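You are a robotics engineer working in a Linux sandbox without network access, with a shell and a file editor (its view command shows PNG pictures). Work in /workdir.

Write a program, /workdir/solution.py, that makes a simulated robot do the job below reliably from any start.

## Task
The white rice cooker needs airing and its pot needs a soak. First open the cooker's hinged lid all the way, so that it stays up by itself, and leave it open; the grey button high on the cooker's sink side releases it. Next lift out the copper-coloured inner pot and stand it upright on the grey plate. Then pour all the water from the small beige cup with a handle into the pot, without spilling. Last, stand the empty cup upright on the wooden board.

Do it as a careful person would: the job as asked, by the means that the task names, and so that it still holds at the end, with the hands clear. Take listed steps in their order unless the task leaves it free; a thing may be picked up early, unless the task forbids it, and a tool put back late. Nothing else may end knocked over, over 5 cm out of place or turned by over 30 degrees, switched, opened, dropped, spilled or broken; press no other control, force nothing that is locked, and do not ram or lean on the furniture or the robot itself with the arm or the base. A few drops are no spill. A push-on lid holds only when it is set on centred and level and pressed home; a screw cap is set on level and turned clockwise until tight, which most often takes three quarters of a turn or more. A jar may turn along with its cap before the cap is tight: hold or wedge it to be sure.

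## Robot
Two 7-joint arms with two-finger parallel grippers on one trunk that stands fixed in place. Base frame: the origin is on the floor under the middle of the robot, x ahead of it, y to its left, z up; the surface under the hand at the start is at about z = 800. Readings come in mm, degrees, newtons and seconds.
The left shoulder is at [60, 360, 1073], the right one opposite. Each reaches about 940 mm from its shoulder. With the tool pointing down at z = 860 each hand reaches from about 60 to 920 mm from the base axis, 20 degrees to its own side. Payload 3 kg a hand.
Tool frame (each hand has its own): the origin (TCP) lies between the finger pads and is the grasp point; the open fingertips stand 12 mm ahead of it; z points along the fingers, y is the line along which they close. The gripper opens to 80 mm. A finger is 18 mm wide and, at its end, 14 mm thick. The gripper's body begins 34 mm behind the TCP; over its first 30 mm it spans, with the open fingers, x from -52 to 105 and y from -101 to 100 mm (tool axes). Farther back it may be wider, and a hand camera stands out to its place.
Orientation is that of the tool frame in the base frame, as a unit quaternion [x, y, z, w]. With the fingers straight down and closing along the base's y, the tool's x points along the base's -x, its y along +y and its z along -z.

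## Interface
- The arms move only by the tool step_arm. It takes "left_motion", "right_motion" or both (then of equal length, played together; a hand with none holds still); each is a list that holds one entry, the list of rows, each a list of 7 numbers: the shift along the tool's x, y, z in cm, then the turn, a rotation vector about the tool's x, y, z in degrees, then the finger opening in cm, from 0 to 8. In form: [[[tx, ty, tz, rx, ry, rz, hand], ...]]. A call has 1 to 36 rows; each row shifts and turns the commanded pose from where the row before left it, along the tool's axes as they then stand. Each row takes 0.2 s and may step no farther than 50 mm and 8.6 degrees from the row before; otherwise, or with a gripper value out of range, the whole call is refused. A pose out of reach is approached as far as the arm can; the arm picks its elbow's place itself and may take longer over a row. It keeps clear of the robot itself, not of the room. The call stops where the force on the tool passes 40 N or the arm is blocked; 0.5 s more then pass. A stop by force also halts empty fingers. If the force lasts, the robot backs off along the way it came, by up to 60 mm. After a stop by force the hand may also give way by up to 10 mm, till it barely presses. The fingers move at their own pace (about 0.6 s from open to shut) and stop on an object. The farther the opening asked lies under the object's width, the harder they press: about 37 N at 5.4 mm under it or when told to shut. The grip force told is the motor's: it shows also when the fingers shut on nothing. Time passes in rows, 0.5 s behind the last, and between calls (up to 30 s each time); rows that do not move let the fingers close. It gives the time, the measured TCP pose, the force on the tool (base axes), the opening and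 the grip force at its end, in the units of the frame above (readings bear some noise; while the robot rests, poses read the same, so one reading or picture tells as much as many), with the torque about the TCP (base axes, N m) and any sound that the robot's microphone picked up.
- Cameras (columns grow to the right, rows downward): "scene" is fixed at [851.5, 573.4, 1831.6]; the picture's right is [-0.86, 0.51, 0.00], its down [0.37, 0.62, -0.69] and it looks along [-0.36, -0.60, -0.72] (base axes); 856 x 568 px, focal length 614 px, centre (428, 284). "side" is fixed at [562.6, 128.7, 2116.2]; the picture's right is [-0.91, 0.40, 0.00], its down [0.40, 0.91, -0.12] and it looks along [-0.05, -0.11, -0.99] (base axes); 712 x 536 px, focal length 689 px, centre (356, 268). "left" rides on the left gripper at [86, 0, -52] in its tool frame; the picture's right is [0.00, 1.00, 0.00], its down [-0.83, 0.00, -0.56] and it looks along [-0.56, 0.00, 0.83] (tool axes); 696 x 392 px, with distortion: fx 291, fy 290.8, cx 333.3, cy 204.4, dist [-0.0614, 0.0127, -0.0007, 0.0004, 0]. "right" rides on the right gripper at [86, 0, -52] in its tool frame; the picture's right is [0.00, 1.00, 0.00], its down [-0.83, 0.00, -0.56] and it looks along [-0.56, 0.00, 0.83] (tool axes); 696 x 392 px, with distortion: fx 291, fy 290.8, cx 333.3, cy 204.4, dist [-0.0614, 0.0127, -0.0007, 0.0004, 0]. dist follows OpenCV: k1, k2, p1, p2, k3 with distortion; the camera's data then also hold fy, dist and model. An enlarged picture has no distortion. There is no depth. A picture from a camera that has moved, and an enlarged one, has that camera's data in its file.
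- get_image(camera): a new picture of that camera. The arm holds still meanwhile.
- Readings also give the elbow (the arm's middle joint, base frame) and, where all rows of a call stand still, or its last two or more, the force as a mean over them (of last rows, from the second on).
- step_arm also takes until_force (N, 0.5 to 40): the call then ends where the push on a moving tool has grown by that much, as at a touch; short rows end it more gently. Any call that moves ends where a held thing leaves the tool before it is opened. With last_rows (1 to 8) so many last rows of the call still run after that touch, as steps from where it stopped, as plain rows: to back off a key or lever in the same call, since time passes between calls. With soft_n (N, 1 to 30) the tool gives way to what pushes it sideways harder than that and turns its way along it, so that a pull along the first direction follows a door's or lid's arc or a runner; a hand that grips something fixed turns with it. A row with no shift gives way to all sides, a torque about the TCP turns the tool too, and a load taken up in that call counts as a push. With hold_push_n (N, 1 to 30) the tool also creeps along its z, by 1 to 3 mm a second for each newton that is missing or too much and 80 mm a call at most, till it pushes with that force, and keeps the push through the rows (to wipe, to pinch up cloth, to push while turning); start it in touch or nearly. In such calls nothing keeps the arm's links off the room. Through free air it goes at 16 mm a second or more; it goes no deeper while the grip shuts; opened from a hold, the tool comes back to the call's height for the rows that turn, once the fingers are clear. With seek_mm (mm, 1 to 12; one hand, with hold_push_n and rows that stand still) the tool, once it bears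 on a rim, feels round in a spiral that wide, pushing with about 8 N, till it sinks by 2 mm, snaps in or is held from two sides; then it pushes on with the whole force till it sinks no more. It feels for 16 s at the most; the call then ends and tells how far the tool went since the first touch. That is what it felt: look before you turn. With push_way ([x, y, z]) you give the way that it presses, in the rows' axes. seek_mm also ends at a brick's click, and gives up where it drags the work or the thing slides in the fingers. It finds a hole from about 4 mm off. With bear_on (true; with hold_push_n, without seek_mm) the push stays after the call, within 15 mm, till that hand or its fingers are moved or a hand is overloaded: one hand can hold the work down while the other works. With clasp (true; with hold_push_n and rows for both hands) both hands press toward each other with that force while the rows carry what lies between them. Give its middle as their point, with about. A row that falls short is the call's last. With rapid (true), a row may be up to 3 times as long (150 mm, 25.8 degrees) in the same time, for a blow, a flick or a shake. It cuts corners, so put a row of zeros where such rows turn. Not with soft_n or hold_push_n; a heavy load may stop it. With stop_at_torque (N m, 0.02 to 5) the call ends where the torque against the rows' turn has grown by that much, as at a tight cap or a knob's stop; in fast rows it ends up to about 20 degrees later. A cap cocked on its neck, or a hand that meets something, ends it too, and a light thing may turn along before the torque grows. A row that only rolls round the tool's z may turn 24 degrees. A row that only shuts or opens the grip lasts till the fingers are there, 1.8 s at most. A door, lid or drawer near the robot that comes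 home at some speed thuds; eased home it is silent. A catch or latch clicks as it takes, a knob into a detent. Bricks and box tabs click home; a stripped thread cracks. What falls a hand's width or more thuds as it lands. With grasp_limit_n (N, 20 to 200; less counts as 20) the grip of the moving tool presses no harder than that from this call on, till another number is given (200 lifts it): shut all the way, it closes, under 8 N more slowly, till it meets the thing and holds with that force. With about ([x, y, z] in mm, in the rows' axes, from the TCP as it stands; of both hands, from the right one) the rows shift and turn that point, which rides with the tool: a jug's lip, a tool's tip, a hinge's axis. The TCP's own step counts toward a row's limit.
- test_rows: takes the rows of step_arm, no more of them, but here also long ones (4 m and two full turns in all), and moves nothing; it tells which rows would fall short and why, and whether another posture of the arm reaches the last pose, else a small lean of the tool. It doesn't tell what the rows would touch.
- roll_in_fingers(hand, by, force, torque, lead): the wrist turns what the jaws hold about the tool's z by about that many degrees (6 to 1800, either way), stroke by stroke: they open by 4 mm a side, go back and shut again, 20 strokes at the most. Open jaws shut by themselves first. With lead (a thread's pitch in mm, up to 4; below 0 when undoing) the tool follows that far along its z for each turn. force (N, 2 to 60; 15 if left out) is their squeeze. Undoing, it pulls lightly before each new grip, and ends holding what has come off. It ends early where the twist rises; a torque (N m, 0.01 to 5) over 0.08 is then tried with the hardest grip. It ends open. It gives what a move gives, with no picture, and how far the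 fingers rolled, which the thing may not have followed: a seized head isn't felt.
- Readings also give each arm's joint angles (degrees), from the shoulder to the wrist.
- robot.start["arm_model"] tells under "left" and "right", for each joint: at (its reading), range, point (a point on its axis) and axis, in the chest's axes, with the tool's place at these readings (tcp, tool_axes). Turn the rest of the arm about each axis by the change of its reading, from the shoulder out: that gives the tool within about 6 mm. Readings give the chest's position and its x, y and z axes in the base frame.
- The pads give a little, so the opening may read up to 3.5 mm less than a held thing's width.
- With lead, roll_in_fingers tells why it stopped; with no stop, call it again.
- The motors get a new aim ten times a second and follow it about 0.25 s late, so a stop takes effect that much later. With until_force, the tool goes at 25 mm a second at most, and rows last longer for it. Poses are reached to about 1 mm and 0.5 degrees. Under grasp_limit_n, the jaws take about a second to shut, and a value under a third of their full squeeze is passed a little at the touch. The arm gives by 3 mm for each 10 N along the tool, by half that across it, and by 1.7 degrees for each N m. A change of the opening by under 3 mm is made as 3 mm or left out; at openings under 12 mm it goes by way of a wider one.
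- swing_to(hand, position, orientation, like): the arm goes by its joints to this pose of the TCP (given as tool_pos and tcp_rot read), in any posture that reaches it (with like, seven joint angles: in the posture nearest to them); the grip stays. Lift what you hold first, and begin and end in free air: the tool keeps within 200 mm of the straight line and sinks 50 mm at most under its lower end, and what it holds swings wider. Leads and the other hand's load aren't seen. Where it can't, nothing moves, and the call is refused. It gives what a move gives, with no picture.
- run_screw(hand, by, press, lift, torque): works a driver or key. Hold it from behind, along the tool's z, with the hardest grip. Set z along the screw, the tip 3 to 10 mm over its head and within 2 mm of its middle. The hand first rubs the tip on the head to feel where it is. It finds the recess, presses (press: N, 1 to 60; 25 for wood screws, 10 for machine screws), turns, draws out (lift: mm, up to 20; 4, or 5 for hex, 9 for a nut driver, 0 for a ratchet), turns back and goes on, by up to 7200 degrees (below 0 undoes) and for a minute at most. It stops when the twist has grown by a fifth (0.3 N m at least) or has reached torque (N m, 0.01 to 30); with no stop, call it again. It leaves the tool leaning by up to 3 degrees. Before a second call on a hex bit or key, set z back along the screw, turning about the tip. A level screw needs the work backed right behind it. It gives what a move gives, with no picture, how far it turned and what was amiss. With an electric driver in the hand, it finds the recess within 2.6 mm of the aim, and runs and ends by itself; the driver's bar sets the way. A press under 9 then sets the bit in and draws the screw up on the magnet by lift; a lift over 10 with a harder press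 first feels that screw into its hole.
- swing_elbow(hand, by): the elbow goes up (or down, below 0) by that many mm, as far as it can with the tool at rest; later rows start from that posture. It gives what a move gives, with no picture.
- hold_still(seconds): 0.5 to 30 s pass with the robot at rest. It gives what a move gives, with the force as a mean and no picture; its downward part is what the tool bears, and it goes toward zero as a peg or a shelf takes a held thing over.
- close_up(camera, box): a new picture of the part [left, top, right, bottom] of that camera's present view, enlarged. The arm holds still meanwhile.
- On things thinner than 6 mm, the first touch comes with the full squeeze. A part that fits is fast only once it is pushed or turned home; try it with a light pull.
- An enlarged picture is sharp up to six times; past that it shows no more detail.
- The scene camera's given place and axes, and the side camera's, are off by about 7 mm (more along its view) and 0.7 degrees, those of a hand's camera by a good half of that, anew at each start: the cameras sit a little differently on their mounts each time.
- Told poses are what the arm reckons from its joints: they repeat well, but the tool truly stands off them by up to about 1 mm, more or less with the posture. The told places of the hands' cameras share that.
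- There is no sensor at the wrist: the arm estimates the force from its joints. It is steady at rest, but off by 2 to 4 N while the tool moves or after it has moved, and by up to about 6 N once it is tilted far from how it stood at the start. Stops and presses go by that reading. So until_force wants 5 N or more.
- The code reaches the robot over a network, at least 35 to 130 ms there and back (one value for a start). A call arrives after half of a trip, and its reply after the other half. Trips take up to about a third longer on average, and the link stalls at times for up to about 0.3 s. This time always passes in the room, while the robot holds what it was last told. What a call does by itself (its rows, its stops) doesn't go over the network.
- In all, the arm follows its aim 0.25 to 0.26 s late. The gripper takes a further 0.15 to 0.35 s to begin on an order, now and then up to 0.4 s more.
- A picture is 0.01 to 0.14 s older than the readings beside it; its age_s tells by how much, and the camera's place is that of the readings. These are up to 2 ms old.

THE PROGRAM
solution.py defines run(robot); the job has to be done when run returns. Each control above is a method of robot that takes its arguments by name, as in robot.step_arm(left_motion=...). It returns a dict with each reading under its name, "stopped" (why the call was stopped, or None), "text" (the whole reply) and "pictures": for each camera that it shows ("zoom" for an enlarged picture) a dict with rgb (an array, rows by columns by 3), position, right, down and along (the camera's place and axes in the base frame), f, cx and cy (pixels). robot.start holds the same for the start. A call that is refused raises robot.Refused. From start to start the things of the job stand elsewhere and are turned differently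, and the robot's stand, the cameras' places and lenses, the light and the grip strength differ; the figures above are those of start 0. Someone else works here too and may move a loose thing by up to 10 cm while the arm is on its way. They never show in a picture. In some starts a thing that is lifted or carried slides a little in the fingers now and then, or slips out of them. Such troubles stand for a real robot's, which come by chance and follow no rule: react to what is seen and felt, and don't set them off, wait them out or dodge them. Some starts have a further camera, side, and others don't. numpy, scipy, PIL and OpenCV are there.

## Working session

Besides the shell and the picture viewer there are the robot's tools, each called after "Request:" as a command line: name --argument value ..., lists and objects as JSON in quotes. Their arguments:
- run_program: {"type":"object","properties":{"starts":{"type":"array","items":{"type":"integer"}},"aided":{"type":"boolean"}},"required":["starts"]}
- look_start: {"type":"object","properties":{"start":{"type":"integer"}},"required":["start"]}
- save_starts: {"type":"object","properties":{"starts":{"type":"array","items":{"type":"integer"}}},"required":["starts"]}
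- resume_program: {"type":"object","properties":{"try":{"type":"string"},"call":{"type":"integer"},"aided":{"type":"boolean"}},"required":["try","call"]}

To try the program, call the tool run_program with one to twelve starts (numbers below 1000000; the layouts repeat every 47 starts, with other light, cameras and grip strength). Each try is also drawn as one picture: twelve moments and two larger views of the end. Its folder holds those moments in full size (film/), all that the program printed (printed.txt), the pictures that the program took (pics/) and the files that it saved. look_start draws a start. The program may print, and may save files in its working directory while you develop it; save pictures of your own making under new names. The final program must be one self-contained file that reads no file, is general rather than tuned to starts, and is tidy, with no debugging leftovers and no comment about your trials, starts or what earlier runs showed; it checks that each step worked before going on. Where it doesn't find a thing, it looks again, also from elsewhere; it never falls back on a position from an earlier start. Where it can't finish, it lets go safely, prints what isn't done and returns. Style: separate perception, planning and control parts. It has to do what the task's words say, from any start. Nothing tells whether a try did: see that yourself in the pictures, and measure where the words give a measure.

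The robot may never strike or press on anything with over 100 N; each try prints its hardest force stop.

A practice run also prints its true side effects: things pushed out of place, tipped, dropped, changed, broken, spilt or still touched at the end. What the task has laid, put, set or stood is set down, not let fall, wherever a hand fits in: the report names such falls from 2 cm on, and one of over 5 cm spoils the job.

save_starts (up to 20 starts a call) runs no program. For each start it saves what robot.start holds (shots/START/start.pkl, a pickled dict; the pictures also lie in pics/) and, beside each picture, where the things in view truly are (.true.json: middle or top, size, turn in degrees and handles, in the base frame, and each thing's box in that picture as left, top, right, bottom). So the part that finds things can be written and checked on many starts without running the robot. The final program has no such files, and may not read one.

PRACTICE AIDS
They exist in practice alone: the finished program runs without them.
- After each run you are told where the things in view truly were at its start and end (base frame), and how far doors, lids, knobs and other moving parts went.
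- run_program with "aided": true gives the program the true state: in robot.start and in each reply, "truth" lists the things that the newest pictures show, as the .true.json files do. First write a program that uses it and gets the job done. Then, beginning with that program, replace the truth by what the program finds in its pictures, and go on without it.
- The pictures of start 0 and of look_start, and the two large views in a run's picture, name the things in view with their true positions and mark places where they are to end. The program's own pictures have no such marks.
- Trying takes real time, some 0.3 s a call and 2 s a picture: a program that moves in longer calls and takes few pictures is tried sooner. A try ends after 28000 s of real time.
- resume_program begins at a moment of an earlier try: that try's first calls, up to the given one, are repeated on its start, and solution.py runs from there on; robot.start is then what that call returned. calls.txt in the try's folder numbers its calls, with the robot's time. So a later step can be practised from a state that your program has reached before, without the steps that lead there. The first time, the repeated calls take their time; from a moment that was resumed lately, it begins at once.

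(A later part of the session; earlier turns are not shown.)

```bash
cd /workdir && ls && wc -l src/*.py && cat src/a_head.py src/b_see.py
```

```text
dev
mk.sh
out
pics
runs
shots
solution.py
src
start0
  116 src/a_head.py
  479 src/b_see.py
  382 src/c_plan.py
  551 src/d_ctl.py
 1528 total
"""Open the rice cooker, stand its pot on the plate, pour the cup into it, stand the cup on the board.

Lengths are in mm and angles in degrees, in the base frame unless said otherwise.
"""
import copy
from collections import Counter, namedtuple

import cv2
import numpy as np
from scipy.optimize import least_squares
from scipy.spatial.transform import Rotation, Slerp

# ======================================================================================
# Sizes of the things and of the hand
# ======================================================================================
COUNTER_Z = 800.0
COOKER_REGION = np.array([790.0, 70.0, 1030.0])     # middle of the counter's back part, at the lid's height
LID_HALF = (119.0, 142.0)       # half the lid's width and half its length
HINGE = (0.0, -128.0, 991.0)    # across the cooker, toward its front, height
LID_OPEN, LID_FACE_Z, LID_RING_R = 86.0, 989.0, 101.5
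BUTTON_Z, BUTTON_OUT, BUTTON_TRAVEL = 963.0, 149.5, 5.0
DECK_Z = 989.0                  # top of the cooker's body
SEATED_RIM_Z = 986.0            # the pot's rim while the pot is in the cooker
POT_R, POT_MOUTH_R, POT_HEIGHT = 100.5, 88.5, 120.0
STANDING_RIM_Z = 930.0          # the pot's rim while the pot is on the plate
PLATE_R, PLATE_Z = 99.5, 820.0
CUP_R, CUP_MOUTH_R, CUP_FOOT_R, CUP_HEIGHT, HANDLE_R = 35.0, 31.5, 30.0, 68.0, 65.0
HANDLE_LOOP = np.array([[35, -3], [55, -6], [HANDLE_R, -20], [HANDLE_R, -42], [55, -58], [31, -62]])   # out, up
BOARD_SIZE, BOARD_Z = (270.0, 115.0), 812.0

FINGERTIP = 12.0
CAMERA_PLACE = np.array([86.3, 0.0, -52.3])                     # in the tool frame
CAMERA_AXES = np.array([[0.0, -0.8269, -0.5624],                # columns: right, down, along
                        [1.0, 0.0, 0.0],
                        [0.0, -0.5624, 0.8269]])

UP = np.array([0.0, 0.0, 1.0])


class Trouble(Exception):
    """A step did not work."""


# ======================================================================================
# Geometry
# ======================================================================================
Pose = namedtuple("Pose", "p R")


def unit(v):
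    v = np.asarray(v, float)
    return v / np.linalg.norm(v, axis=-1, keepdims=True)


def heading(angle):
    """The level unit vector (or vectors) at this angle from the base's x."""
    a = np.radians(angle)
    return np.stack([np.cos(a), np.sin(a), np.zeros_like(a)], axis=-1)


def bearing(v):
    return np.degrees(np.arctan2(v[..., 1], v[..., 0]))


def wrap(angle):
    return (angle + 180.0) % 360.0 - 180.0


def at_height(p, z):
    return np.array([p[0], p[1], z], float)


def level_distance(a, b):
    return float(np.hypot(a[0] - b[0], a[1] - b[1]))


def turn(axis, angle):
    return Rotation.from_rotvec(unit(axis) * np.radians(angle)).as_matrix()


def angle_between(a, b):
    return float(np.degrees(np.arctan2(np.linalg.norm(np.cross(a, b)), np.dot(a, b))))


def swing(a, b):
    """The smallest rotation that takes direction a to direction b."""
    angle = angle_between(a, b)
    return turn(np.cross(a, b), angle) if angle > 1e-4 else np.eye(3)


def frame(z, x_towards):
    z = unit(z)
    x = unit(x_towards - z * np.dot(x_towards, z))
    return np.column_stack([x, np.cross(z, x), z])


def shifted(pose, by):
    return Pose(pose.p + by, pose.R)


def turned(pose, pivot, rotation):
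    return Pose(pivot + rotation @ (pose.p - pivot), rotation @ pose.R)


def pose_gap(a, b):
    """Distance and angle between two poses."""
    return np.linalg.norm(a.p - b.p), np.degrees(Rotation.from_matrix(a.R.T @ b.R).magnitude())


def sight_gap(eye, target, balls):
    """How far the line from eye to target passes by the nearest of the balls (x, y, z, radius)."""
    balls, line = np.array(balls), target - eye
    along = np.clip((balls[:, :3] - eye) @ line / (line @ line), 0, 1)
    return (np.linalg.norm(eye + along[:, None] * line - balls[:, :3], axis=1) - balls[:, 3]).min()


# ======================================================================================
# Perception
# ======================================================================================
Outline = namedtuple("Outline", "points tangents")
Lens = namedtuple("Lens", "cast shift turn")         # a hand camera's colour cast and mount error
Cooker = namedtuple("Cooker", "centre front open", defaults=[False])     # front: the button's bearing
Pot = namedtuple("Pot", "rim axis")
Cup = namedtuple("Cup", "rim handle")                # handle: its bearing
Board = namedtuple("Board", "centre along")          # along: the bearing of its length
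MOVED_REACH = 130.0                                  # how far round its last place a thing is looked for
DBG = []


def circle(centre, radius, count=72, axis=UP):
    around = np.arange(count) * 360.0 / count
    tilt = swing(UP, axis)
    return Outline(centre + radius * heading(around) @ tilt.T, heading(around + 90) @ tilt.T)


def segments(ends, count=8):
    steps = np.linspace(0.12, 0.88, count)[:, None]
    ends = np.asarray(ends, float)
    return Outline(np.vstack([a + steps * (b - a) for a, b in ends]),
                   np.repeat(unit(ends[:, 1] - ends[:, 0]), count, axis=0))


def joined(*outlines):
    return Outline(*(np.vstack(part) for part in zip(*outlines)))


class View:
    """A picture, as brightness, yellowness and redness, with its camera's corrected place."""

    def __init__(self, picture, lens=None):
        told = np.column_stack([picture["right"], picture["down"], picture["along"]])
        self.place = np.asarray(picture["position"], float)
        self.axes = told
        if lens:
            self.place = self.place + told @ lens.shift
            self.axes = told @ lens.turn
        self.focal = np.array([picture["f"], picture.get("fy", picture["f"])], float)
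        self.middle = np.array([picture["cx"], picture["cy"]], float)
        self.distortion = np.asarray(picture.get("dist", np.zeros(5)), float)
        rgb = cv2.GaussianBlur(np.asarray(picture["rgb"], np.float32), (0, 0), 0.8)
        red, green, blue = np.log(rgb + 12).transpose(2, 0, 1)
        self.colour = np.dstack([(red + green + blue) / 3, (red + green) / 2 - blue, red - green])
        self.size = np.array(rgb.shape[1::-1])
        self.cast = lens.cast if lens else self._cast()
        self.colour -= self.cast

    def _cast(self):
        """The colour that white things have in this picture."""
        pixels = self.colour.reshape(-1, 3)
        bright = pixels[pixels[:, 0] > np.percentile(pixels[:, 0], 75)]
        cast = np.median(bright, axis=0)
        for spread in (0.2, 0.1, 0.06):
            near = np.abs(bright[:, 1:] - cast[1:]).max(axis=1) < spread
            cast = np.median(bright[near], axis=0) if near.any() else cast
        return cast

    def project(self, points):
        """Pixels of points; NaN for those that lie behind the camera or far to its side."""
        local = (points - self.place) @ self.axes
        depth = np.where(local[..., 2] > 0.5 * np.hypot(local[..., 0], local[..., 1]), local[..., 2], np.nan)
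        x, y = local[..., 0] / depth, local[..., 1] / depth
        k1, k2, p1, p2, k3 = self.distortion
        r2 = x * x + y * y
        radial = 1 + r2 * (k1 + r2 * (k2 + r2 * k3))
        bent = np.stack([x * radial + 2 * p1 * x * y + p2 * (r2 + 2 * x * x),
                         y * radial + 2 * p2 * x * y + p1 * (r2 + 2 * y * y)], axis=-1)
        return bent * self.focal + self.middle

    def sample(self, pixels):
        """Colours at pixels; NaN outside the picture."""
        flat = np.nan_to_num(pixels, nan=-9.0).astype(np.float32).reshape(-1, 2)
        grid = np.pad(flat, ((0, -len(flat) % 1024), (0, 0))).reshape(-1, 1024, 2)
        colours = cv2.remap(self.colour, grid, None, cv2.INTER_LINEAR, borderValue=(np.nan,) * 3)
        return colours.reshape(-1, 3)[:len(flat)].reshape(*pixels.shape[:-1], 3)

    def colours(self, points):
        return self.sample(self.project(points))

    def shows(self, points):
        return np.isfinite(self.colours(points)[..., 0])

    def without(self, *bodies):
        """This view, blank where convex bodies (each given by points on it) stand in the way."""
        view = copy.copy(self)
        view.colour = self.colour.copy()
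        for pixels in map(self.project, bodies):
            pixels = pixels[np.isfinite(pixels).all(axis=1)]
            if len(pixels) > 2:
                cv2.fillConvexPoly(view.colour, cv2.convexHull(np.int32(pixels)), (np.nan,) * 3)
        return view

    def normals(self, outline):
        """Pixels of an outline and its normals there; outward for a circle seen from above."""
        pixels = self.project(outline.points)
        along = unit(self.project(outline.points + 0.5 * outline.tangents) - pixels)
        return pixels, np.stack([-along[..., 1], along[..., 0]], axis=-1)

    def contrast(self, pixels, normals, sign=0):
        """Colour step across edges; with a sign, only brightness that rises (or falls) outward."""
        step = np.nan_to_num(self.sample(pixels + 1.2 * normals) - self.sample(pixels - 1.2 * normals))
        if np.any(sign):
            return np.maximum(sign * step[..., 0], 0)
        return np.sqrt((step ** 2) @ np.array([1.0, 2.0, 2.0], np.float32))


def level_grid(centre, reach, step):
    """Points (rows along x, columns along y) on the level of centre."""
    reach_x, reach_y = np.broadcast_to(reach, 2)
    x, y = np.meshgrid(np.arange(-reach_x, reach_x + 0.1, step), np.arange(-reach_y, reach_y + 0.1, step),
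                       indexing="ij")
    return centre + np.stack([x, y, np.zeros_like(x)], axis=-1)


def edge_scores(view, outline, shifts, full, sign=0):
    """For each shift of the outline, the share of it that lies on edges with a contrast of full."""
    shifts = shifts.reshape(-1, 1, 3)
    scores = [np.minimum(view.contrast(*view.normals(Outline(outline.points + part, outline.tangents)), sign),
                         full).mean(axis=1) / full
              for part in np.array_split(shifts, 1 + len(shifts) // 2000)]
    return np.concatenate(scores)


def best_shift(view, outline, shifts, full, sign=0):
    scores = edge_scores(view, outline, shifts, full, sign)
    return shifts.reshape(-1, 3)[np.argmax(scores)], float(scores.max())


def fit_outline(view, shape, guess, spread, reaches, full, sign=0):
    """Fit shape(parameters) to the picture's edges, looking ever less far (pixels) beside it.

    Gives the parameters and the share of the outline that then lies on an edge.
    """
    guess = np.asarray(guess, float)
    found = guess
    for reach in reaches:
        pixels, normals = view.normals(shape(found))
        offsets = np.arange(-reach, reach + 0.01, 0.25)[:, None, None]
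        profile = view.contrast(pixels + offsets * normals, normals, sign)
        peak, strength = profile.argmax(axis=0), profile.max(axis=0)
        seen = (strength > 0.3 * full) & (peak > 0) & (peak < len(offsets) - 1)
        if seen.sum() < 8:
            return found, 0.0
        edge = (pixels + offsets[peak, 0] * normals)[seen]
        weight = np.minimum(strength[seen] / full, 1.0)

        def misfit(values):
            gap = np.nan_to_num(((view.project(shape(values).points[seen]) - edge) * normals[seen]).sum(axis=1))
            scale = max(0.5, reach / 4)
            softened = np.sign(gap) * scale * np.sqrt(np.log1p((gap / scale) ** 2))
            return np.concatenate([weight * softened, (values - guess) / spread])

        found = least_squares(misfit, found, x_scale=spread, max_nfev=25).x
    gap = ((view.project(shape(found).points[seen]) - edge) * normals[seen]).sum(axis=1)
    return found, float(weight[np.abs(gap) < 1.0].sum() / len(pixels))


FINGER_EDGES = np.array([            # of one finger, in the tool frame, y counted from its pad's face
    [[8.75, 8.95, 10.6], [8.75, 9.15, -4.5]],
    [[8.75, 7.5, -5.0], [-8.75, 7.8, -4.7]],
    [[-8.75, 7.8, -4.35], [-8.75, 0.5, -4.25]],
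    [[8.75, 0.0, 10.55], [8.75, 9.0, 10.7]],
    [[8.75, 14.05, 10.6], [8.75, 14.25, -3.5]],
    [[8.75, 15.1, -4.0], [10.0, 26.5, -22.8]],
    [[-8.75, 7.55, -5.0], [-10.0, 14.3, -16.4]]])


def calibrate(view, opening):
    """The mount error of a hand's camera, from where its picture shows the fingers."""
    finger = FINGER_EDGES + [0, opening / 2, 0]
    ends = (np.vstack([finger, finger * [1, -1, 1]]) - CAMERA_PLACE) @ CAMERA_AXES

    def shape(error):
        seen_from_lens = (ends - error[:3]) @ Rotation.from_rotvec(np.radians(error[3:])).as_matrix()
        return segments(view.place + seen_from_lens @ view.axes.T)

    steps = np.arange(-9, 9.1, 0.75)
    shifts = np.stack(np.meshgrid(steps, steps, np.arange(-13, 13.1, 1.3)), axis=-1) @ view.axes.T
    shift, _ = best_shift(view, shape(np.zeros(6)), shifts, 0.5)
    error, share = fit_outline(view, shape, [*(-shift @ view.axes), 0, 0, 0], [4, 4, 4, 0.1, 0.1, 0.1], (3, 2), 0.2)
    if share < 0.4:
        return None
    return Lens(view.cast, error[:3], Rotation.from_rotvec(np.radians(error[3:])).as_matrix())


def silhouette(view, points, count=80):
    """The outline that a convex body with these points on it has in a view."""
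    rays = (points - view.place) @ view.axes
    flat = rays[:, :2] / np.maximum(rays[:, 2:], 1.0)
    loop = cv2.convexHull((flat * 1000).astype(np.float32), returnPoints=False).ravel()
    loop = np.append(loop, loop[0])
    run = np.concatenate([[0], np.cumsum(np.linalg.norm(np.diff(flat[loop], axis=0), axis=1))])
    stations = np.linspace(0, run[-1], count, endpoint=False)
    on_loop = np.column_stack([np.interp(stations, run, points[loop, k]) for k in range(3)])
    piece = np.searchsorted(run, stations, side="right") - 1
    return Outline(on_loop, unit(points[loop[piece + 1]] - points[loop[piece]]))


def moved(outline, pivot, x, y, yaw):
    """An outline turned about the upright through pivot, and shifted."""
    spin = turn(UP, yaw)
    return Outline((outline.points - pivot) @ spin.T + pivot + [x, y, 0], outline.tangents @ spin.T)


def on_cooker(cooker, points):
    """Base-frame places of points given as (across, toward the front, height) on the cooker."""
    return at_height(cooker.centre, 0) + np.asarray(points, float) @ turn(UP, cooker.front - 90).T


def lid_ring(scale, z):
    around = heading(np.arange(0, 360, 5.0))[:, :2]
    ring = scale * np.array(LID_HALF) * np.sign(around) * np.abs(around) ** 0.6
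    return np.column_stack([ring, np.full(len(ring), z)])


SHUT_LID = np.vstack([lid_ring(*ring) for ring in ((1.0, 992), (0.985, 1020), (0.93, 1032), (0.75, 1040))])


def find_cooker(view):
    """The shut cooker: a wide white patch with the lid's outline."""
    grid = level_grid(COOKER_REGION, (400, 600), 8)
    colours = np.nan_to_num(view.colours(grid), nan=-1.0)
    white = np.minimum(colours[..., 0], 0.1) - 2 * np.abs(colours[..., 1:]).sum(axis=-1)
    white = cv2.blur(np.maximum(white, -0.6), (25, 21))
    guess = grid[np.unravel_index(white.argmax(), white.shape)]
    shifts = level_grid(np.zeros(3), 48, 4)
    options = []
    for front in range(42, 140, 6):                  # the sink, and so the button, is on the robot's left
        outline = silhouette(view, on_cooker(Cooker(guess, front), SHUT_LID))
        shift, score = best_shift(view, outline, shifts, 0.2)
        options.append((score, front, guess + shift))
    _, front, centre = max(options, key=lambda option: option[0])
    outline = silhouette(view, on_cooker(Cooker(centre, front), SHUT_LID))
    (x, y, yaw), share = fit_outline(view, lambda v: moved(outline, centre, *v), [0, 0, 0], [10, 10, 5], (4, 2), 0.12)
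    return Cooker(at_height(centre + [x, y, 0], DECK_Z), front + yaw) if share > 0.45 else None


def find_front(view, cooker):
    """The cooker, placed exactly by its button and by the dark panel below it."""
    def outlines(front):
        here = Cooker(cooker.centre, front)
        panel = segments(on_cooker(here, [[[-48.5, 143.5, 855], [-48.5, 143.5, 930]],
                                          [[-48.5, 143.5, 930], [48.5, 143.5, 930]],
                                          [[48.5, 143.5, 930], [48.5, 143.5, 855]]]), 14)
        button = segments(on_cooker(here, [[[-19.5, 147, 953], [-19.5, 147, 972]],
                                           [[-19.5, 144, 972.5], [19.5, 144, 972.5]],
                                           [[19.5, 147, 972], [19.5, 147, 953]],
                                           [[19.5, 149, 953], [-19.5, 149, 953]]]), 6)
        return panel, button

    shifts = level_grid(np.zeros(3), 40, 1.25)
    options = [(*best_shift(view, joined(*outlines(front)), shifts, 0.25), front)
               for front in cooker.front + np.arange(-8, 8.1, 4)]
    shift, _, front = max(options, key=lambda option: option[1])
    panel, button = outlines(front)
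    pivot = on_cooker(Cooker(cooker.centre, front), [0, BUTTON_OUT, 0])
    found, share = fit_outline(view, lambda v: moved(joined(panel, button), pivot, *v), [*shift[:2], 0],
                               [5, 5, 3], (3, 2), 0.15)
    button_seen = edge_scores(view, moved(button, pivot, *found), np.zeros(3), 0.06)[0]
    if share < 0.45 or button_seen < 0.4:
        return None
    front += found[2]
    return Cooker(at_height(pivot + [*found[:2], 0] - BUTTON_OUT * heading(front), DECK_Z), front, cooker.open)


def find_lid_angle(view, cooker):
    """How far the lid stands open, by the dark ring on its white underside; None if that is not seen."""
    hinge, play = on_cooker(cooker, HINGE), level_grid(np.zeros(3), 4, 1)
    options = []
    for angle in np.arange(40.0, 95.0):
        spin = turn(heading(cooker.front - 90), angle)
        ring = circle(hinge + spin @ (on_cooker(cooker, [0, 0, LID_FACE_Z]) - hinge), LID_RING_R, 72, -spin @ UP)
        options.append((best_shift(view, ring, play, 0.3, 1)[1], float(angle)))
    score, angle = max(options)
    DBG.append(score)
    return angle if score > 0.4 else None


def fit_pot(view, pot, spread):
    """The pot's rim and axis, refined from a close guess; None unless a dark mouth shows there."""
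    def pose(v):
        return Pot(pot.rim + v[:3], unit(pot.axis + np.radians([*v[3:], 0])))

    found, share = fit_outline(view, lambda v: circle(pose(v).rim, POT_R, 96, pose(v).axis), np.zeros(5),
                               spread, (5, 3, 1.5), 0.3, 1)
    pot = pose(found)
    mouth = view.colours(np.vstack([circle(pot.rim, r, 36, pot.axis).points for r in (75, 92)]))[:, 0]
    mouth = mouth[np.isfinite(mouth)]
    DBG.append((share, 1))
    return pot if share > 0.24 and len(mouth) > 12 and np.median(mouth) < -0.8 else None


def find_resting_pot(view, near, reach, slack=1):
    """The pot that stands about level, with its rim within about slack of the height of near."""
    for step in (np.clip(np.max(reach) / 60, 2, 4), 1.0):
        shift, _ = best_shift(view, circle(near, POT_R, 48), level_grid(np.zeros(3), reach, step), 0.6, 1)
        near, reach = near + shift, 2 * step
    return fit_pot(view, Pot(near, UP), [5, 5, slack, slack, slack])


def find_seated_pot(view, cooker, reach):
    """The pot in the cooker, seen from above: unlike the empty cooker it has a dark floor."""
    pot = find_resting_pot(view, at_height(cooker.centre, SEATED_RIM_Z), reach)
    if pot is None:
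        return None
    floor = view.colours(level_grid(pot.rim - (POT_HEIGHT - 5) * UP, 45, 5))[..., 0]
    DBG.append(np.mean(floor > -0.8))
    return Pot(at_height(pot.rim, SEATED_RIM_Z), UP) if np.mean(floor > -0.8) < 0.35 else None


def find_held_pot(view, pot, held_at):
    """The pot that hangs from one point of its rim, and may have swung or slid there."""
    slides = np.arange(-12, 6.1, 1.5)[:, None] * UP
    options = []
    for lean in level_grid(np.zeros(3), 12, 1.5).reshape(-1, 3):
        axis = unit(pot.axis + np.radians(lean))
        rim = held_at + swing(pot.axis, axis) @ (pot.rim - held_at)
        slide, score = best_shift(view, circle(rim, POT_R, 48, axis), slides, 0.6, 1)
        options.append((score, Pot(rim + slide, axis)))
    return fit_pot(view, max(options, key=lambda option: option[0])[1], [3, 3, 3, 3, 3])


def pot_body(pot):
    """Points on the pot's flange, and points on its bowl."""
    flange, shoulder, foot = (circle(pot.rim - depth * pot.axis, radius, 24, pot.axis).points
                              for depth, radius in ((0, POT_R), (100, 89), (POT_HEIGHT + 2, 82)))
    return flange, np.vstack([circle(pot.rim, 92, 24, pot.axis).points, shoulder, foot])


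def peaks(places, scores, count, apart):
    """The places with the best scores that lie apart from each other."""
    scores = scores.copy()
    for _ in range(count):
        place = places[scores.argmax()]
        scores[np.linalg.norm(places - place, axis=1) < apart] = -np.inf
        yield place


def greyness(view, points):
    """The share of the points in sight that have the plate's colour, in light or in shade."""
    colours = view.colours(points)
    grey = (np.abs(colours[..., 1:] + [0.02, 0.01]).max(axis=-1) < 0.08) & (colours[..., 0] < -0.15)
    return grey.sum(axis=-1) / np.maximum(np.isfinite(colours[..., 0]).sum(axis=-1), 1)


def find_plate(view, near, reach):
    """The plate's middle: a circle of its size that is smooth and grey inside, as far as it shows."""
    edge, border = (circle(np.zeros(3), PLATE_R - inset, 48) for inset in (0, 8))
    inside = np.vstack([circle(np.zeros(3), radius, count).points for radius, count in ((45, 12), (80, 24), (95, 48))])
    grid = level_grid(at_height(near, PLATE_Z), reach, np.clip(np.max(reach) / 100, 2, 4)).reshape(-1, 3)
    scores = edge_scores(view, edge, grid, 0.2)
    best = np.argsort(-scores)[:1000]
    grid = grid[best]
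    scores = (scores[best] - 0.5 * edge_scores(view, border, grid, 0.2)) * greyness(view, grid[:, None] + inside) ** 2
    options = []
    for guess in peaks(grid, scores, 6, 5):
        shift, share = fit_outline(view, lambda v: circle(guess + [*v, 0], PLATE_R), [0, 0], [5, 5], (2, 1.5), 0.12)
        options.append((share, greyness(view, guess + [*shift, 0] + inside), guess + [*shift, 0]))
    share, grey, centre = max(options, key=lambda option: option[0] * option[1] ** 2)
    DBG.append((share, view.shows(centre + edge.points).mean(), grey))
    return centre if share > max(0.2, 0.5 * view.shows(centre + edge.points).mean()) and grey > 0.6 else None


def find_pot_and_plate(view, pot, near):
    """A pot that was found in this view, and the plate as far as it shows beside that pot."""
    plate = None if pot is None else find_plate(view.without(*pot_body(pot)), near, MOVED_REACH)
    return None if plate is None else (pot, plate)


def beige(colours):
    """How much each colour is that of the cup, from 0 to 1."""
    brightness, yellow, red = np.moveaxis(np.nan_to_num(colours), -1, 0)
    return np.clip((yellow - 0.02) / 0.06, 0, 1) * (yellow < 0.3) * (np.abs(red - 0.04) < 0.1) * (brightness > -1.4)


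def cup_outline(view, rim):
    """Both edges of the cup's rim, and its two sides as this view shows them."""
    toward = bearing(view.place - rim)
    height = view.place[2] - rim[2]
    sight = (CUP_R + height * (CUP_R - CUP_FOOT_R) / CUP_HEIGHT) / max(level_distance(view.place, rim), 1.0)
    parts = [circle(rim, CUP_R, 48), circle(rim, CUP_MOUTH_R, 24)]
    if sight < 0.8:
        sides = heading(toward + np.degrees(np.arccos(sight)) * np.array([1, -1]))
        parts.append(segments([[rim + CUP_R * side, rim + CUP_FOOT_R * side - CUP_HEIGHT * UP] for side in sides]))
    return joined(*parts)


def find_cup(view, near, reach):
    """The upright cup whose rim is about at the height of near: a beige ring, and where its handle points."""
    grid = level_grid(near, reach, 4).reshape(-1, 3)
    ring, outside = (circle(np.zeros(3), CUP_R + out, 24).points for out in (-2.5, 16))
    scores = (beige(view.colours(grid[:, None] + ring)) - 0.5 * beige(view.colours(grid[:, None] + outside))).mean(axis=1)
    scores += 0.7 * edge_scores(view, circle(np.zeros(3), CUP_R, 24), grid, 0.15)
    options = []
    for rim in peaks(grid, scores, 4, 40):
        for spread, step in ((24, 2.0), (3, 0.5)):
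            shift, score = best_shift(view, cup_outline(view, rim), level_grid(np.zeros(3), spread, step), 0.2)
            rim = rim + shift
        options.append((score, beige(view.colours(rim + ring)).mean(), rim))
    score, colour, rim = max(options, key=lambda option: option[0] * option[1])
    DBG.append([(o[0], o[1]) for o in sorted(options, key=lambda option: -option[0] * option[1])[:2]])
    return Cup(rim, find_handle(view, rim)) if score > 0.4 and colour > 0.5 else None


def find_cup_on_something(view, near, reach):
    """The upright cup, seen from close by, when it may stand on the counter or on something low."""
    cup = find_cup(view, near, reach)
    if cup is None:
        return None
    options = []
    for z in COUNTER_Z + CUP_HEIGHT + np.arange(0, 25, 2.0):
        rim = view.place + (cup.rim - view.place) * (z - view.place[2]) / (cup.rim[2] - view.place[2])
        shift, score = best_shift(view, cup_outline(view, rim), level_grid(np.zeros(3), 4, 0.5), 0.6)
        options.append((score, rim + shift))
    _, rim = max(options, key=lambda option: option[0])
    return Cup(rim, find_handle(view, rim))


def find_handle(view, rim):
    ways = np.arange(0, 360, 2.0)
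    loop = np.array([[44, -7], [50, -8], [56, -12], [60, -18], [62, -26]])
    handles = rim + heading(ways)[:, None] * loop[:, :1] + UP * loop[:, 1:]
    beside = 11 * heading(ways + 90)[:, None]
    stands_out = (2 * beige(view.colours(handles)) - beige(view.colours(handles + beside))
                  - beige(view.colours(handles - beside))).mean(axis=1)
    stands_out = sum(np.roll(stands_out, k) for k in range(-2, 3)) / 10
    DBG.append(stands_out.max())
    return float(ways[stands_out.argmax()]) if stands_out.max() > 0.25 else None


def cup_body(cup):
    """Points on the cup's wall and, if it is known where that points, on its handle."""
    parts = [np.vstack([circle(cup.rim, CUP_R + 1, 16).points,
                        circle(cup.rim - (CUP_HEIGHT + 2) * UP, CUP_FOOT_R + 1, 16).points])]
    if cup.handle is not None:
        loop = cup.rim + HANDLE_LOOP @ [heading(cup.handle), UP]
        parts.append(np.vstack([loop + 8 * heading(cup.handle + side) for side in (90, -90)]))
    return parts


def holds_water(view, cup):
    """Whether a cup, seen from above, shows a pale surface where its shaded floor would be."""
    middle = view.colours(level_grid(cup.rim - 55 * UP, 9, 2))[..., 0]
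    rim = view.colours(circle(cup.rim, CUP_R - 1.7).points)[:, 0]
    return bool(np.nanmedian(middle) > np.nanmedian(rim) - 0.35)


def brown(colours):
    colours = np.nan_to_num(colours)
    return (colours[..., 1] > 0.14) & (colours[..., 2] > 0.085) & (colours[..., 0] < -0.2)


def find_board(view, near, reach):
    """The board: a brown rectangle of its size, as far as it shows; where in doubt, the one nearest to near."""
    step, border = 4.0, 16.0
    span = step * np.ceil((np.hypot(*BOARD_SIZE) / 2 + border) / step)
    grid = level_grid(at_height(near, BOARD_Z), np.add(reach, span), step)
    colours = view.colours(grid)
    seen = np.isfinite(colours[..., 0])
    wood, other = (np.float32(seen & part) for part in (brown(colours), ~brown(colours)))
    patch = level_grid(np.zeros(3), span, step)
    options = []
    for yaw in range(0, 180, 3):
        out = (np.abs(patch @ turn(UP, yaw))[..., :2] - np.array(BOARD_SIZE) / 2).max(axis=-1)
        inside, around = np.float32(out < 0), np.float32((out >= 0) & (out < border))
        match = cv2.matchTemplate(wood - 0.6 * other, inside - 2 * around, cv2.TM_CCORR) / inside.sum()
        places = grid[len(patch) // 2:, len(patch) // 2:][:match.shape[0], :match.shape[1]]
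        match -= np.linalg.norm(places - at_height(near, BOARD_Z), axis=-1) / (10 * np.max(reach))
        row, column = np.unravel_index(match.argmax(), match.shape)
        window = np.s_[row:row + len(patch), column:column + len(patch)]
        options.append((match[row, column], Board(places[row, column], yaw), (wood[window] * inside).sum() / inside.sum(),
                        (other[window] * inside).sum() / inside.sum(), (wood[window] * around).sum() / around.sum()))
    _, board, on_it, missing, beside = max(options, key=lambda option: option[0])
    DBG.append((on_it, missing, beside))
    return board if on_it > 0.12 and missing < 0.3 * on_it and beside < 0.15 else None
```

```bash
cd /workdir && cat src/c_plan.py
```

```text
# ======================================================================================
# Planning
# ======================================================================================
class ArmModel:
    """One arm's kinematics, for many postures at once. Joint angles are in radians."""

    def __init__(self, start, side):
        model = start["arm_model"][side]
        chest, axes = np.array(start["chest position"]), np.array(start["chest axes"])
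        self.zero = np.radians(model["at"])
        self.low, self.high = np.radians(model["range"]).T
        self.points = chest + np.array(model["point"]) @ axes
        self.axes = unit(np.array(model["axis"]) @ axes)
        tool_axes = np.array(model["tool_axes"]) @ axes
        self.tool = Pose(chest + np.array(model["tcp"]) @ axes, frame(tool_axes[2], tool_axes[0]))
        self.shoulder = self.points[0]

    def forward(self, q):
        """Tool poses, and each joint's point and axis."""
        R, t = np.eye(3)[None].repeat(len(q), axis=0), np.zeros((len(q), 3))
        points, axes = [], []
        for point, axis, angle in zip(self.points, self.axes, (q - self.zero).T):
            points.append(R @ point + t)
            axes.append(R @ axis)
            cross = np.cross(np.eye(3), axis)
            angle = angle[:, None, None]
            R = R @ (np.eye(3) + np.sin(angle) * cross + (1 - np.cos(angle)) * (cross @ cross))
            t = points[-1] - R @ point
        return Pose(R @ self.tool.p + t, R @ self.tool.R), np.stack(points, axis=1), np.stack(axes, axis=1)

    def solve(self, q, goal, rounds):
        """Postures near q that reach the goals, and how far they miss."""
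        for _ in range(rounds + 1):
            tool, points, axes = self.forward(q)
            error = np.hstack([(goal.p - tool.p) / 300,
                               Rotation.from_matrix(goal.R @ tool.R.transpose(0, 2, 1)).as_rotvec()])
            rates = np.concatenate([np.cross(axes, tool.p[:, None] - points) / 300, axes], axis=2)
            inverse = rates @ np.linalg.inv(rates.transpose(0, 2, 1) @ rates + 1e-3 * np.eye(6))
            relax = -0.03 * (2 * (q - self.low) / (self.high - self.low) - 1) ** 9
            error_left = error - np.einsum("nj,njk->nk", relax, rates)
            step = relax + np.einsum("njk,nk->nj", inverse, error_left)
            q = np.clip(q + step / np.maximum(1, np.abs(step).max(axis=1, keepdims=True) / 0.3), self.low, self.high)
        return q, np.linalg.norm(error, axis=1)

    def natural(self, goal):
        """Elbow-up postures that reach the goals, and how far they miss."""
        q = np.tile(np.radians([0.0, 0, 0, 100, 0, 80, -45]), (len(goal.p), 1))
        q[:, 0] = np.radians(bearing(goal.p - 200 * goal.R[..., 2] - self.shoulder)) * np.sign(self.axes[0, 2])
        tool, _, axes = self.forward(q)
        rest = Rotation.from_matrix(goal.R @ tool.R.transpose(0, 2, 1)).as_rotvec()
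        q[:, 6] += (rest * axes[:, 6]).sum(axis=1)
        return self.solve(np.clip(q, self.low, self.high), goal, 25)

    def strain(self, q, miss):
        """The cost of postures: near joint limits, stretched, twisted or short of the goal."""
        room = np.degrees(np.minimum(q - self.low, self.high - q))
        near_limit = np.maximum(0, 1 - room / [35, 25, 35, 20, 35, 25, 30]) ** 2
        stretched = np.maximum(0, 1 - (np.degrees(q[:, 3]) - 27) / 30) ** 2
        twisted = 0.1 * q[:, 2] ** 2 + 0.04 * q[:, 4] ** 2
        return near_limit.sum(axis=1) + stretched + twisted + np.minimum(300 * np.maximum(0, miss - 0.004), 30)


def box_points(x, y, z):
    return np.stack(np.meshgrid(x, y, z), axis=-1).reshape(-1, 3)


FINGER_POINTS = box_points([-9, 9], [-54, 0, 54], [FINGERTIP, -15])
PALM_POINTS = np.vstack([box_points([-30, 30], [-101, -50, 0, 50, 101], [-34, -95]),
                         box_points([-52], [-20, 20], [-34, -70]),
                         box_points([65, 110], [-22, 22], [-35, -85]),
                         box_points([-45, 45], [-45, 45], [-140])])
HAND_POINTS = np.vstack([FINGER_POINTS, PALM_POINTS])
LINK_R = 85.0


class Room:
    """What an arm has to keep off: the counter, things on it, its cluttered far right, the other arm."""

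    def __init__(self, cylinders, corners, other_arm):
        self.cylinders = cylinders          # x, y, radius, top
        self.corners = corners              # least x, greatest y, top
        self.other_arm = other_arm          # x, y, z, radius

    def clearance(self, points):
        x, y, z = np.moveaxis(points, -1, 0)
        gap = z - COUNTER_Z
        for cx, cy, radius, top in self.cylinders:
            gap = np.minimum(gap, np.maximum(np.hypot(x - cx, y - cy) - radius, z - top))
        for front, side, top in self.corners:
            gap = np.minimum(gap, np.maximum(np.maximum(front - x, y - side), z - top))
        for ball in self.other_arm:
            gap = np.minimum(gap, np.linalg.norm(points - ball[:3], axis=-1) - ball[3])
        return gap


def arm_balls(model, q):
    """Balls (x, y, z, radius) that cover an arm."""
    tool, points, _ = model.forward(q[None])
    shoulder, elbow, wrist, flange = points[0, [0, 3, 4, 6]]
    links = [shoulder - 170 * UP, shoulder, (shoulder + elbow) / 2, elbow, (elbow + wrist) / 2, wrist, flange]
    palm = tool.p[0] + np.array([[0, -65, -62], [0, 0, -62], [0, 65, -62], [80, 0, -60], [0, 0, -25]]) @ tool.R[0].T
    return [(*p, LINK_R) for p in links] + [(*p, 45) for p in palm]


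def furnished_room(cooker, plate, pot, cup, other_arm):
    """The room with the things whose places are known; the space that the lid swings into counts as taken."""
    cylinders, corners = [(0, 0, 40, 2000)], [(650, 0, 1100)]
    if cooker:
        x, y, _ = cooker.centre
        corners = [(x - 75, y - 150, 1100), (x - 250, y - 590, 885)]
        cylinders += [(*on_cooker(cooker, [0, n, 0])[:2], 125, DECK_Z if cooker.open else 1042) for n in (-25, 25)]
        cylinders += [(*on_cooker(cooker, [u, -152, 0])[:2], 36, 1262) for u in (-85, -30, 30, 85)]
    if plate is not None:
        cylinders.append((*plate[:2], PLATE_R, PLATE_Z))
    if pot:
        cylinders.append((*pot.rim[:2], POT_R + 2, pot.rim[2] + 2))
    if cup:
        cylinders.append((*cup.rim[:2], HANDLE_R, cup.rim[2]))
    return Room(cylinders, corners, other_arm)


def work_area(cooker):
    """The middle of the counter between robot and cooker, and how far it reaches in x and y."""
    near, far = 170.0, cooker.centre[0] - 110
    return np.array([(near + far) / 2, 0, COUNTER_Z]), ((far - near) / 2, 680)


def stacked(poses):
    return Pose(np.array([pose.p for pose in poses]), np.array([pose.R for pose in poses]))


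class Planner:
    """Ranks poses and paths for one arm, from where that arm now is."""

    def __init__(self, model, joints, pose, room):
        self.model, self.joints, self.pose, self.room = model, joints, pose, room

    def _cost(self, q, miss, goal, body, margin):
        _, joints, _ = self.model.forward(q)
        hand = self.room.clearance(goal.p[:, None] + body @ goal.R.transpose(0, 2, 1)).min(axis=1)
        links = np.stack([joints[:, 3], (joints[:, 3] + joints[:, 4]) / 2, joints[:, 4]], axis=1)
        gap = np.minimum(hand, self.room.clearance(links).min(axis=1) - LINK_R)
        return self.model.strain(q, miss) + 4 * np.clip(1 - gap / margin, 0, 3) ** 2

    def pose_costs(self, poses, body=HAND_POINTS, margin=50):
        goal = stacked(poses)
        return self._cost(*self.model.natural(goal), goal, body, margin)

    def path_costs(self, paths, body=HAND_POINTS, margin=50):
        """Costs of equally long paths that begin at the present pose."""
        q = np.tile(self.joints, (len(paths), 1))
        costs, effort = [], 0
        for stage in zip(*paths):
            goal, before = stacked(stage), q
            q, miss = self.model.solve(q, goal, 3)
            costs.append(self._cost(q, miss, goal, body, margin))
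            effort += np.linalg.norm(q - before, axis=1)
        return np.max(costs, axis=0) + np.mean(costs, axis=0) + 0.5 * costs[-1] + 0.06 * effort

    def routes(self, goal, then=()):
        """Paths for the empty hand to a pose from which it can go on to further ones, the best first."""
        start = self.pose
        tilt = swing(start.R[:, 2], goal.R[:, 2])
        rest = (tilt @ start.R).T @ goal.R
        roll = np.degrees(np.arctan2(rest[1, 0], rest[0, 0]))
        lean = Rotation.from_matrix(tilt).as_rotvec()
        paths = []
        for height, back in ((0, 0), (1100, 0), (1220, 0), (1340, 0), (1220, 120), (1340, 160)):
            a, b = (at_height(p, max(p[2], height)) for p in (start.p, goal.p))
            for twist in (roll, roll - np.copysign(360, roll)):
                across = [Pose(a + t * (b - a) - back * np.sin(np.pi * t) * heading(0),
                               Rotation.from_rotvec(t * lean).as_matrix() @ start.R @ turn(UP, t * twist))
                          for t in np.linspace(0, 1, 19)]
                paths.append([Pose((start.p + a) / 2, start.R), *across, Pose((b + goal.p) / 2, goal.R), goal])
        return ranked(paths, self.path_costs([[*path, *then] for path in paths]))

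    def looks(self, target, distance, bearings, elevations):
        """Poses from which the camera looks at the target, the best first."""
        poses, extra = [], []
        for rank, elevation in enumerate(elevations):
            for side in bearings:
                way = np.cos(np.radians(elevation)) * heading(side) + np.sin(np.radians(elevation)) * UP
                eye = target + distance * way
                blocked = sight_gap(eye, target, self.room.other_arm) < 20
                for roll in range(0, 360, 30):
                    poses.append(camera_pose(eye, -way, side, roll))
                    gap, angle = pose_gap(self.pose, poses[-1])
                    extra.append(0.15 * rank + gap / 3000 + angle / 600 + 3 * blocked)
        return ranked(poses, self.pose_costs(poses) + extra)

    def carries(self, anchor, stations, yaw):
        """Paths that take a held thing's anchor through the stations and turn it about the upright."""
        corners = np.array([anchor, *stations])
        run = np.concatenate([[0], np.cumsum(np.linalg.norm(np.diff(corners, axis=0), axis=1) + 1e-6)])
        along = np.sort(np.concatenate([run[1:], np.linspace(0, run[-1], 17)[1:-1]]))
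        places = np.column_stack([np.interp(along, run, corners[:, k]) for k in range(3)])
        return [[shifted(turned(self.pose, anchor, turn(UP, angle * s / run[-1])), place - anchor)
                 for s, place in zip(along, places)]
                for angle in (wrap(yaw), wrap(yaw) - np.copysign(360, wrap(yaw)))]


def ranked(options, costs):
    return [options[k] for k in np.argsort(costs)]


def camera_pose(place, along, top, roll=0):
    """The tool pose that puts the camera at place; unrolled, its picture's top is toward that bearing."""
    down = frame(along, -heading(top))[:, 0]
    axes = np.column_stack([np.cross(down, along), down, along]) @ turn(UP, roll + 1e-9)
    R = axes @ CAMERA_AXES.T
    R = frame(R[:, 2], R[:, 0])
    return Pose(place - R @ CAMERA_PLACE, R)


def survey_pose(side):
    """High over its side of the counter, with the camera straight down."""
    return camera_pose(np.array([410.0, 260.0 if side == "left" else -260.0, 1400.0]), -UP, 180)


def pitched(toward, pitch):
    return np.cos(np.radians(pitch)) * heading(toward) - np.sin(np.radians(pitch)) * UP


def front_view_pose(cooker, aside=0):
    return Pose(on_cooker(cooker, [aside, 300, 1050]), frame(pitched(cooker.front + 180, 20), UP))


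def button_pose(cooker, gap):
    """The shut fingertips at this distance before the button."""
    R = frame(pitched(cooker.front + 180, 10), UP)
    return Pose(on_cooker(cooker, [0, BUTTON_OUT + gap, BUTTON_Z]) - FINGERTIP * R[:, 2], R)


def rim_pose(pot, side, radius, height):
    """The fingers astride the pot's rim at that bearing from its middle, along the pot's axis."""
    tilt = swing(UP, pot.axis)
    return Pose(pot.rim + tilt @ (radius * heading(side) + height * UP), tilt @ frame(-UP, heading(side - 90)))


def flange_pose(pot, side, radius, height):
    """The fingers above and below the pot's flange, coming from that bearing."""
    place = pot.rim + swing(UP, pot.axis) @ (radius * heading(side)) + height * UP
    return Pose(place, frame(pitched(side + 180, 25), heading(side - 90)))


def seated_pot(cooker):
    return Pot(at_height(cooker.centre, SEATED_RIM_Z), UP)


def handover_sides(cooker):
    """The bearings from the pot's middle at which the left and the right hand take it."""
    return cooker.front + 38, cooker.front + 109


def watch_pose(cooker):
    """Beside the cooker, where the right hand sees pot and lid and is ready to help."""
    return flange_pose(seated_pot(cooker), handover_sides(cooker)[1], 215, 115)


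# The right arm reaches level under the flange only with its wrist turned over. It takes up that
# posture in free air, this far from its watch.
HELPING_POSTURE, HELPING_START = [0, 10, 35, 130, -135, 20, -145], np.array([-130.0, -120.0, 130.0])


def helping_poses(cooker, pot):
    """The right hand's way from its watch to the flange of the raised pot."""
    side = handover_sides(cooker)[1]
    return [flange_pose(pot, side, 140, 3), flange_pose(pot, side, 103, 1)]


RIM_PINCH_R, POT_RAISE = 94.5, 55.0
POT_GRIP_R, POT_GRIP_DEPTH = 91.0, 22.0
POT_CARRY_Z = 1015.0            # height of its rim


def plan_pot_grasps(planner, pot, hover):
    """Bearings at which the hand can take the wall of a pot that stands free, the best first."""
    sides = range(0, 360, 20)
    low, high = (planner.pose_costs([rim_pose(pot, side, POT_GRIP_R, height) for side in sides], margin=20)
                 for height in (-POT_GRIP_DEPTH, hover))
    return ranked(sides, low + high)


def plan_pot_carry(planner, pot, cooker, plate):
    """Paths that bring the held pot over the plate and leave the right camera a view of it, the best first."""
    goal = at_height(plate, POT_CARRY_Z)
    if level_distance(pot.rim, cooker.centre) < 200:
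        start = on_cooker(cooker, [-255, 25, pot.rim[2]])
    else:
        start = at_height(pot.rim, POT_CARRY_Z)
    stations = [start, at_height(start + 0.4 * (goal - start), POT_CARRY_Z), goal]
    paths = [path + [shifted(path[-1], (STANDING_RIM_Z + 40 - POT_CARRY_Z) * UP)]
             for yaw in range(0, 360, 15) for path in planner.carries(pot.rim, stations, yaw)]
    hides = [0.3 * max(0, np.cos(np.radians(bearing(path[-1].p - plate) + 100))) for path in paths]
    body = np.vstack([HAND_POINTS, (np.vstack(pot_body(pot))[::2] - planner.pose.p) @ planner.pose.R])
    return [path[:-1] for path in ranked(paths, planner.path_costs(paths, body, 25) + hides)]


CUP_LEAN, CUP_GRIP_DEPTH = 30.0, 15.0
CUP_LOW_Z, CUP_HIGH_Z = 920.0, 1030.0       # heights of its rim: over the counter, over the pot


def cup_pose(rim, yaw):
    """The fingers on both sides of an upright cup, leaning toward that bearing, the camera behind."""
    R = frame(pitched(yaw, 90 - CUP_LEAN), -heading(yaw))
    return Pose(rim - CUP_GRIP_DEPTH * UP - 4 * R[:, 2], R)


def cup_in_hand(pose):
    """Where a cup's rim is in a hand that took it by cup_pose, and that hand's yaw."""
    grip = cup_pose(np.zeros(3), 0)
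    return pose.p - pose.R @ grip.R.T @ grip.p, float(bearing(pose.R[:, 1]) - 90)


def plan_cup_grasps(planner, cup, hover):
    """Yaws at which the hand can take the cup without meeting its handle, the best first."""
    off_handle = [sign * angle for sign in (1, -1) for angle in (0, 12, 24, 36, 48, 132, 144, 156, 168, 180)]
    yaws = [cup.handle + angle for angle in off_handle]
    extra = [0.25 * (abs(angle) < 30) + 0.1 * (40 < abs(angle) < 140) for angle in off_handle]
    low, high = (planner.pose_costs([cup_pose(cup.rim + lift * UP, yaw) for yaw in yaws], margin=20)
                 for lift in (0, hover))
    return ranked(yaws, low + high + extra)


POUR_TILTS = np.arange(0.0, 111.0, 10.0)
Pour = namedtuple("Pour", "carry tipping yaw toward offset")


def tipping(pot, offset, yaw, toward, handle):
    """Poses that tip the held cup toward a bearing, its lip as low over the pot's mouth as is safe."""
    upright = cup_pose(-CUP_R * heading(toward), yaw)          # its lip lies on the origin
    lip = offset + 15 * heading(toward)
    cup = (np.vstack(cup_body(Cup(-CUP_R * heading(toward), yaw + handle))) - upright.p) @ upright.R
    poses = []
    for tilt in POUR_TILTS:
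        pose = shifted(turned(upright, np.zeros(3), turn(heading(toward + 90), tilt)), lip)
        x, y, z = (pose.p + cup @ pose.R.T).T
        may_dip = 2.5 * np.maximum(0, POT_MOUTH_R - 20 - np.hypot(x, y))
        rise = max(25, (14 - may_dip - z).max(), 22 - (pose.p + PALM_POINTS @ pose.R.T)[:, 2].min())
        poses.append(shifted(pose, pot.rim + rise * UP))
    return poses


def cup_stations(start, goal, pot):
    """The way of the held cup's rim: low over the counter, and high where the hand is near the pot."""
    ends = np.linspace(start, goal, 40)
    gaps = np.hypot(*(ends - pot.rim)[:, :2].T)
    heights = np.interp(gaps, [240, 340], [CUP_HIGH_Z, CUP_LOW_Z])
    bends = np.flatnonzero(np.diff((gaps > 240) + 0.5 * (gaps > 340))) + 1
    return [at_height(ends[k], heights[k]) for k in (0, *bends, -1)]


def plan_pours(planner, pot, handle):
    """Ways to bring the held cup over the pot and tip it out, the best first."""
    rim, held_yaw = cup_in_hand(planner.pose)
    nearer = heading(bearing(planner.model.shoulder - pot.rim))
    stations = cup_stations(rim, pot.rim, pot)
    pours, extra = [], []
    for yaw in range(0, 360, 20):
        for aside, offset in ((0, 0), (40, 0), (-40, 0), (40, 25), (-40, 25)):
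            poses = tipping(pot, offset * nearer, yaw, yaw + aside, handle)
            above = at_height(cup_in_hand(poses[0])[0], CUP_HIGH_Z)
            for carry in planner.carries(rim, [*stations[:-1], above], yaw - held_yaw):
                pours.append(Pour(carry, poses, yaw, yaw + aside, offset * nearer))
                extra.append(0.4 * bool(aside) + 0.6 * bool(offset))
    return ranked(pours, planner.path_costs([pour.carry + pour.tipping for pour in pours], PALM_POINTS, 20) + extra)


def spot_on_board(board, near):
    """The place on the board's middle line, well short of its ends, that is nearest to near."""
    along = heading(board.along)
    return board.centre + np.clip((near - board.centre) @ along, -60, 60) * along


def plan_cup_carry(planner, pot, rim):
    """Paths that bring the held cup upright over the place where its rim is to be, the best first."""
    start, _ = cup_in_hand(planner.pose)
    stations = cup_stations(start, rim, pot)
    paths = [path + [shifted(path[-1], rim - stations[-1])]
             for yaw in range(0, 360, 15) for path in planner.carries(start, stations, yaw)]
    return [path[:-1] for path in ranked(paths, planner.path_costs(paths, margin=30))]
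```

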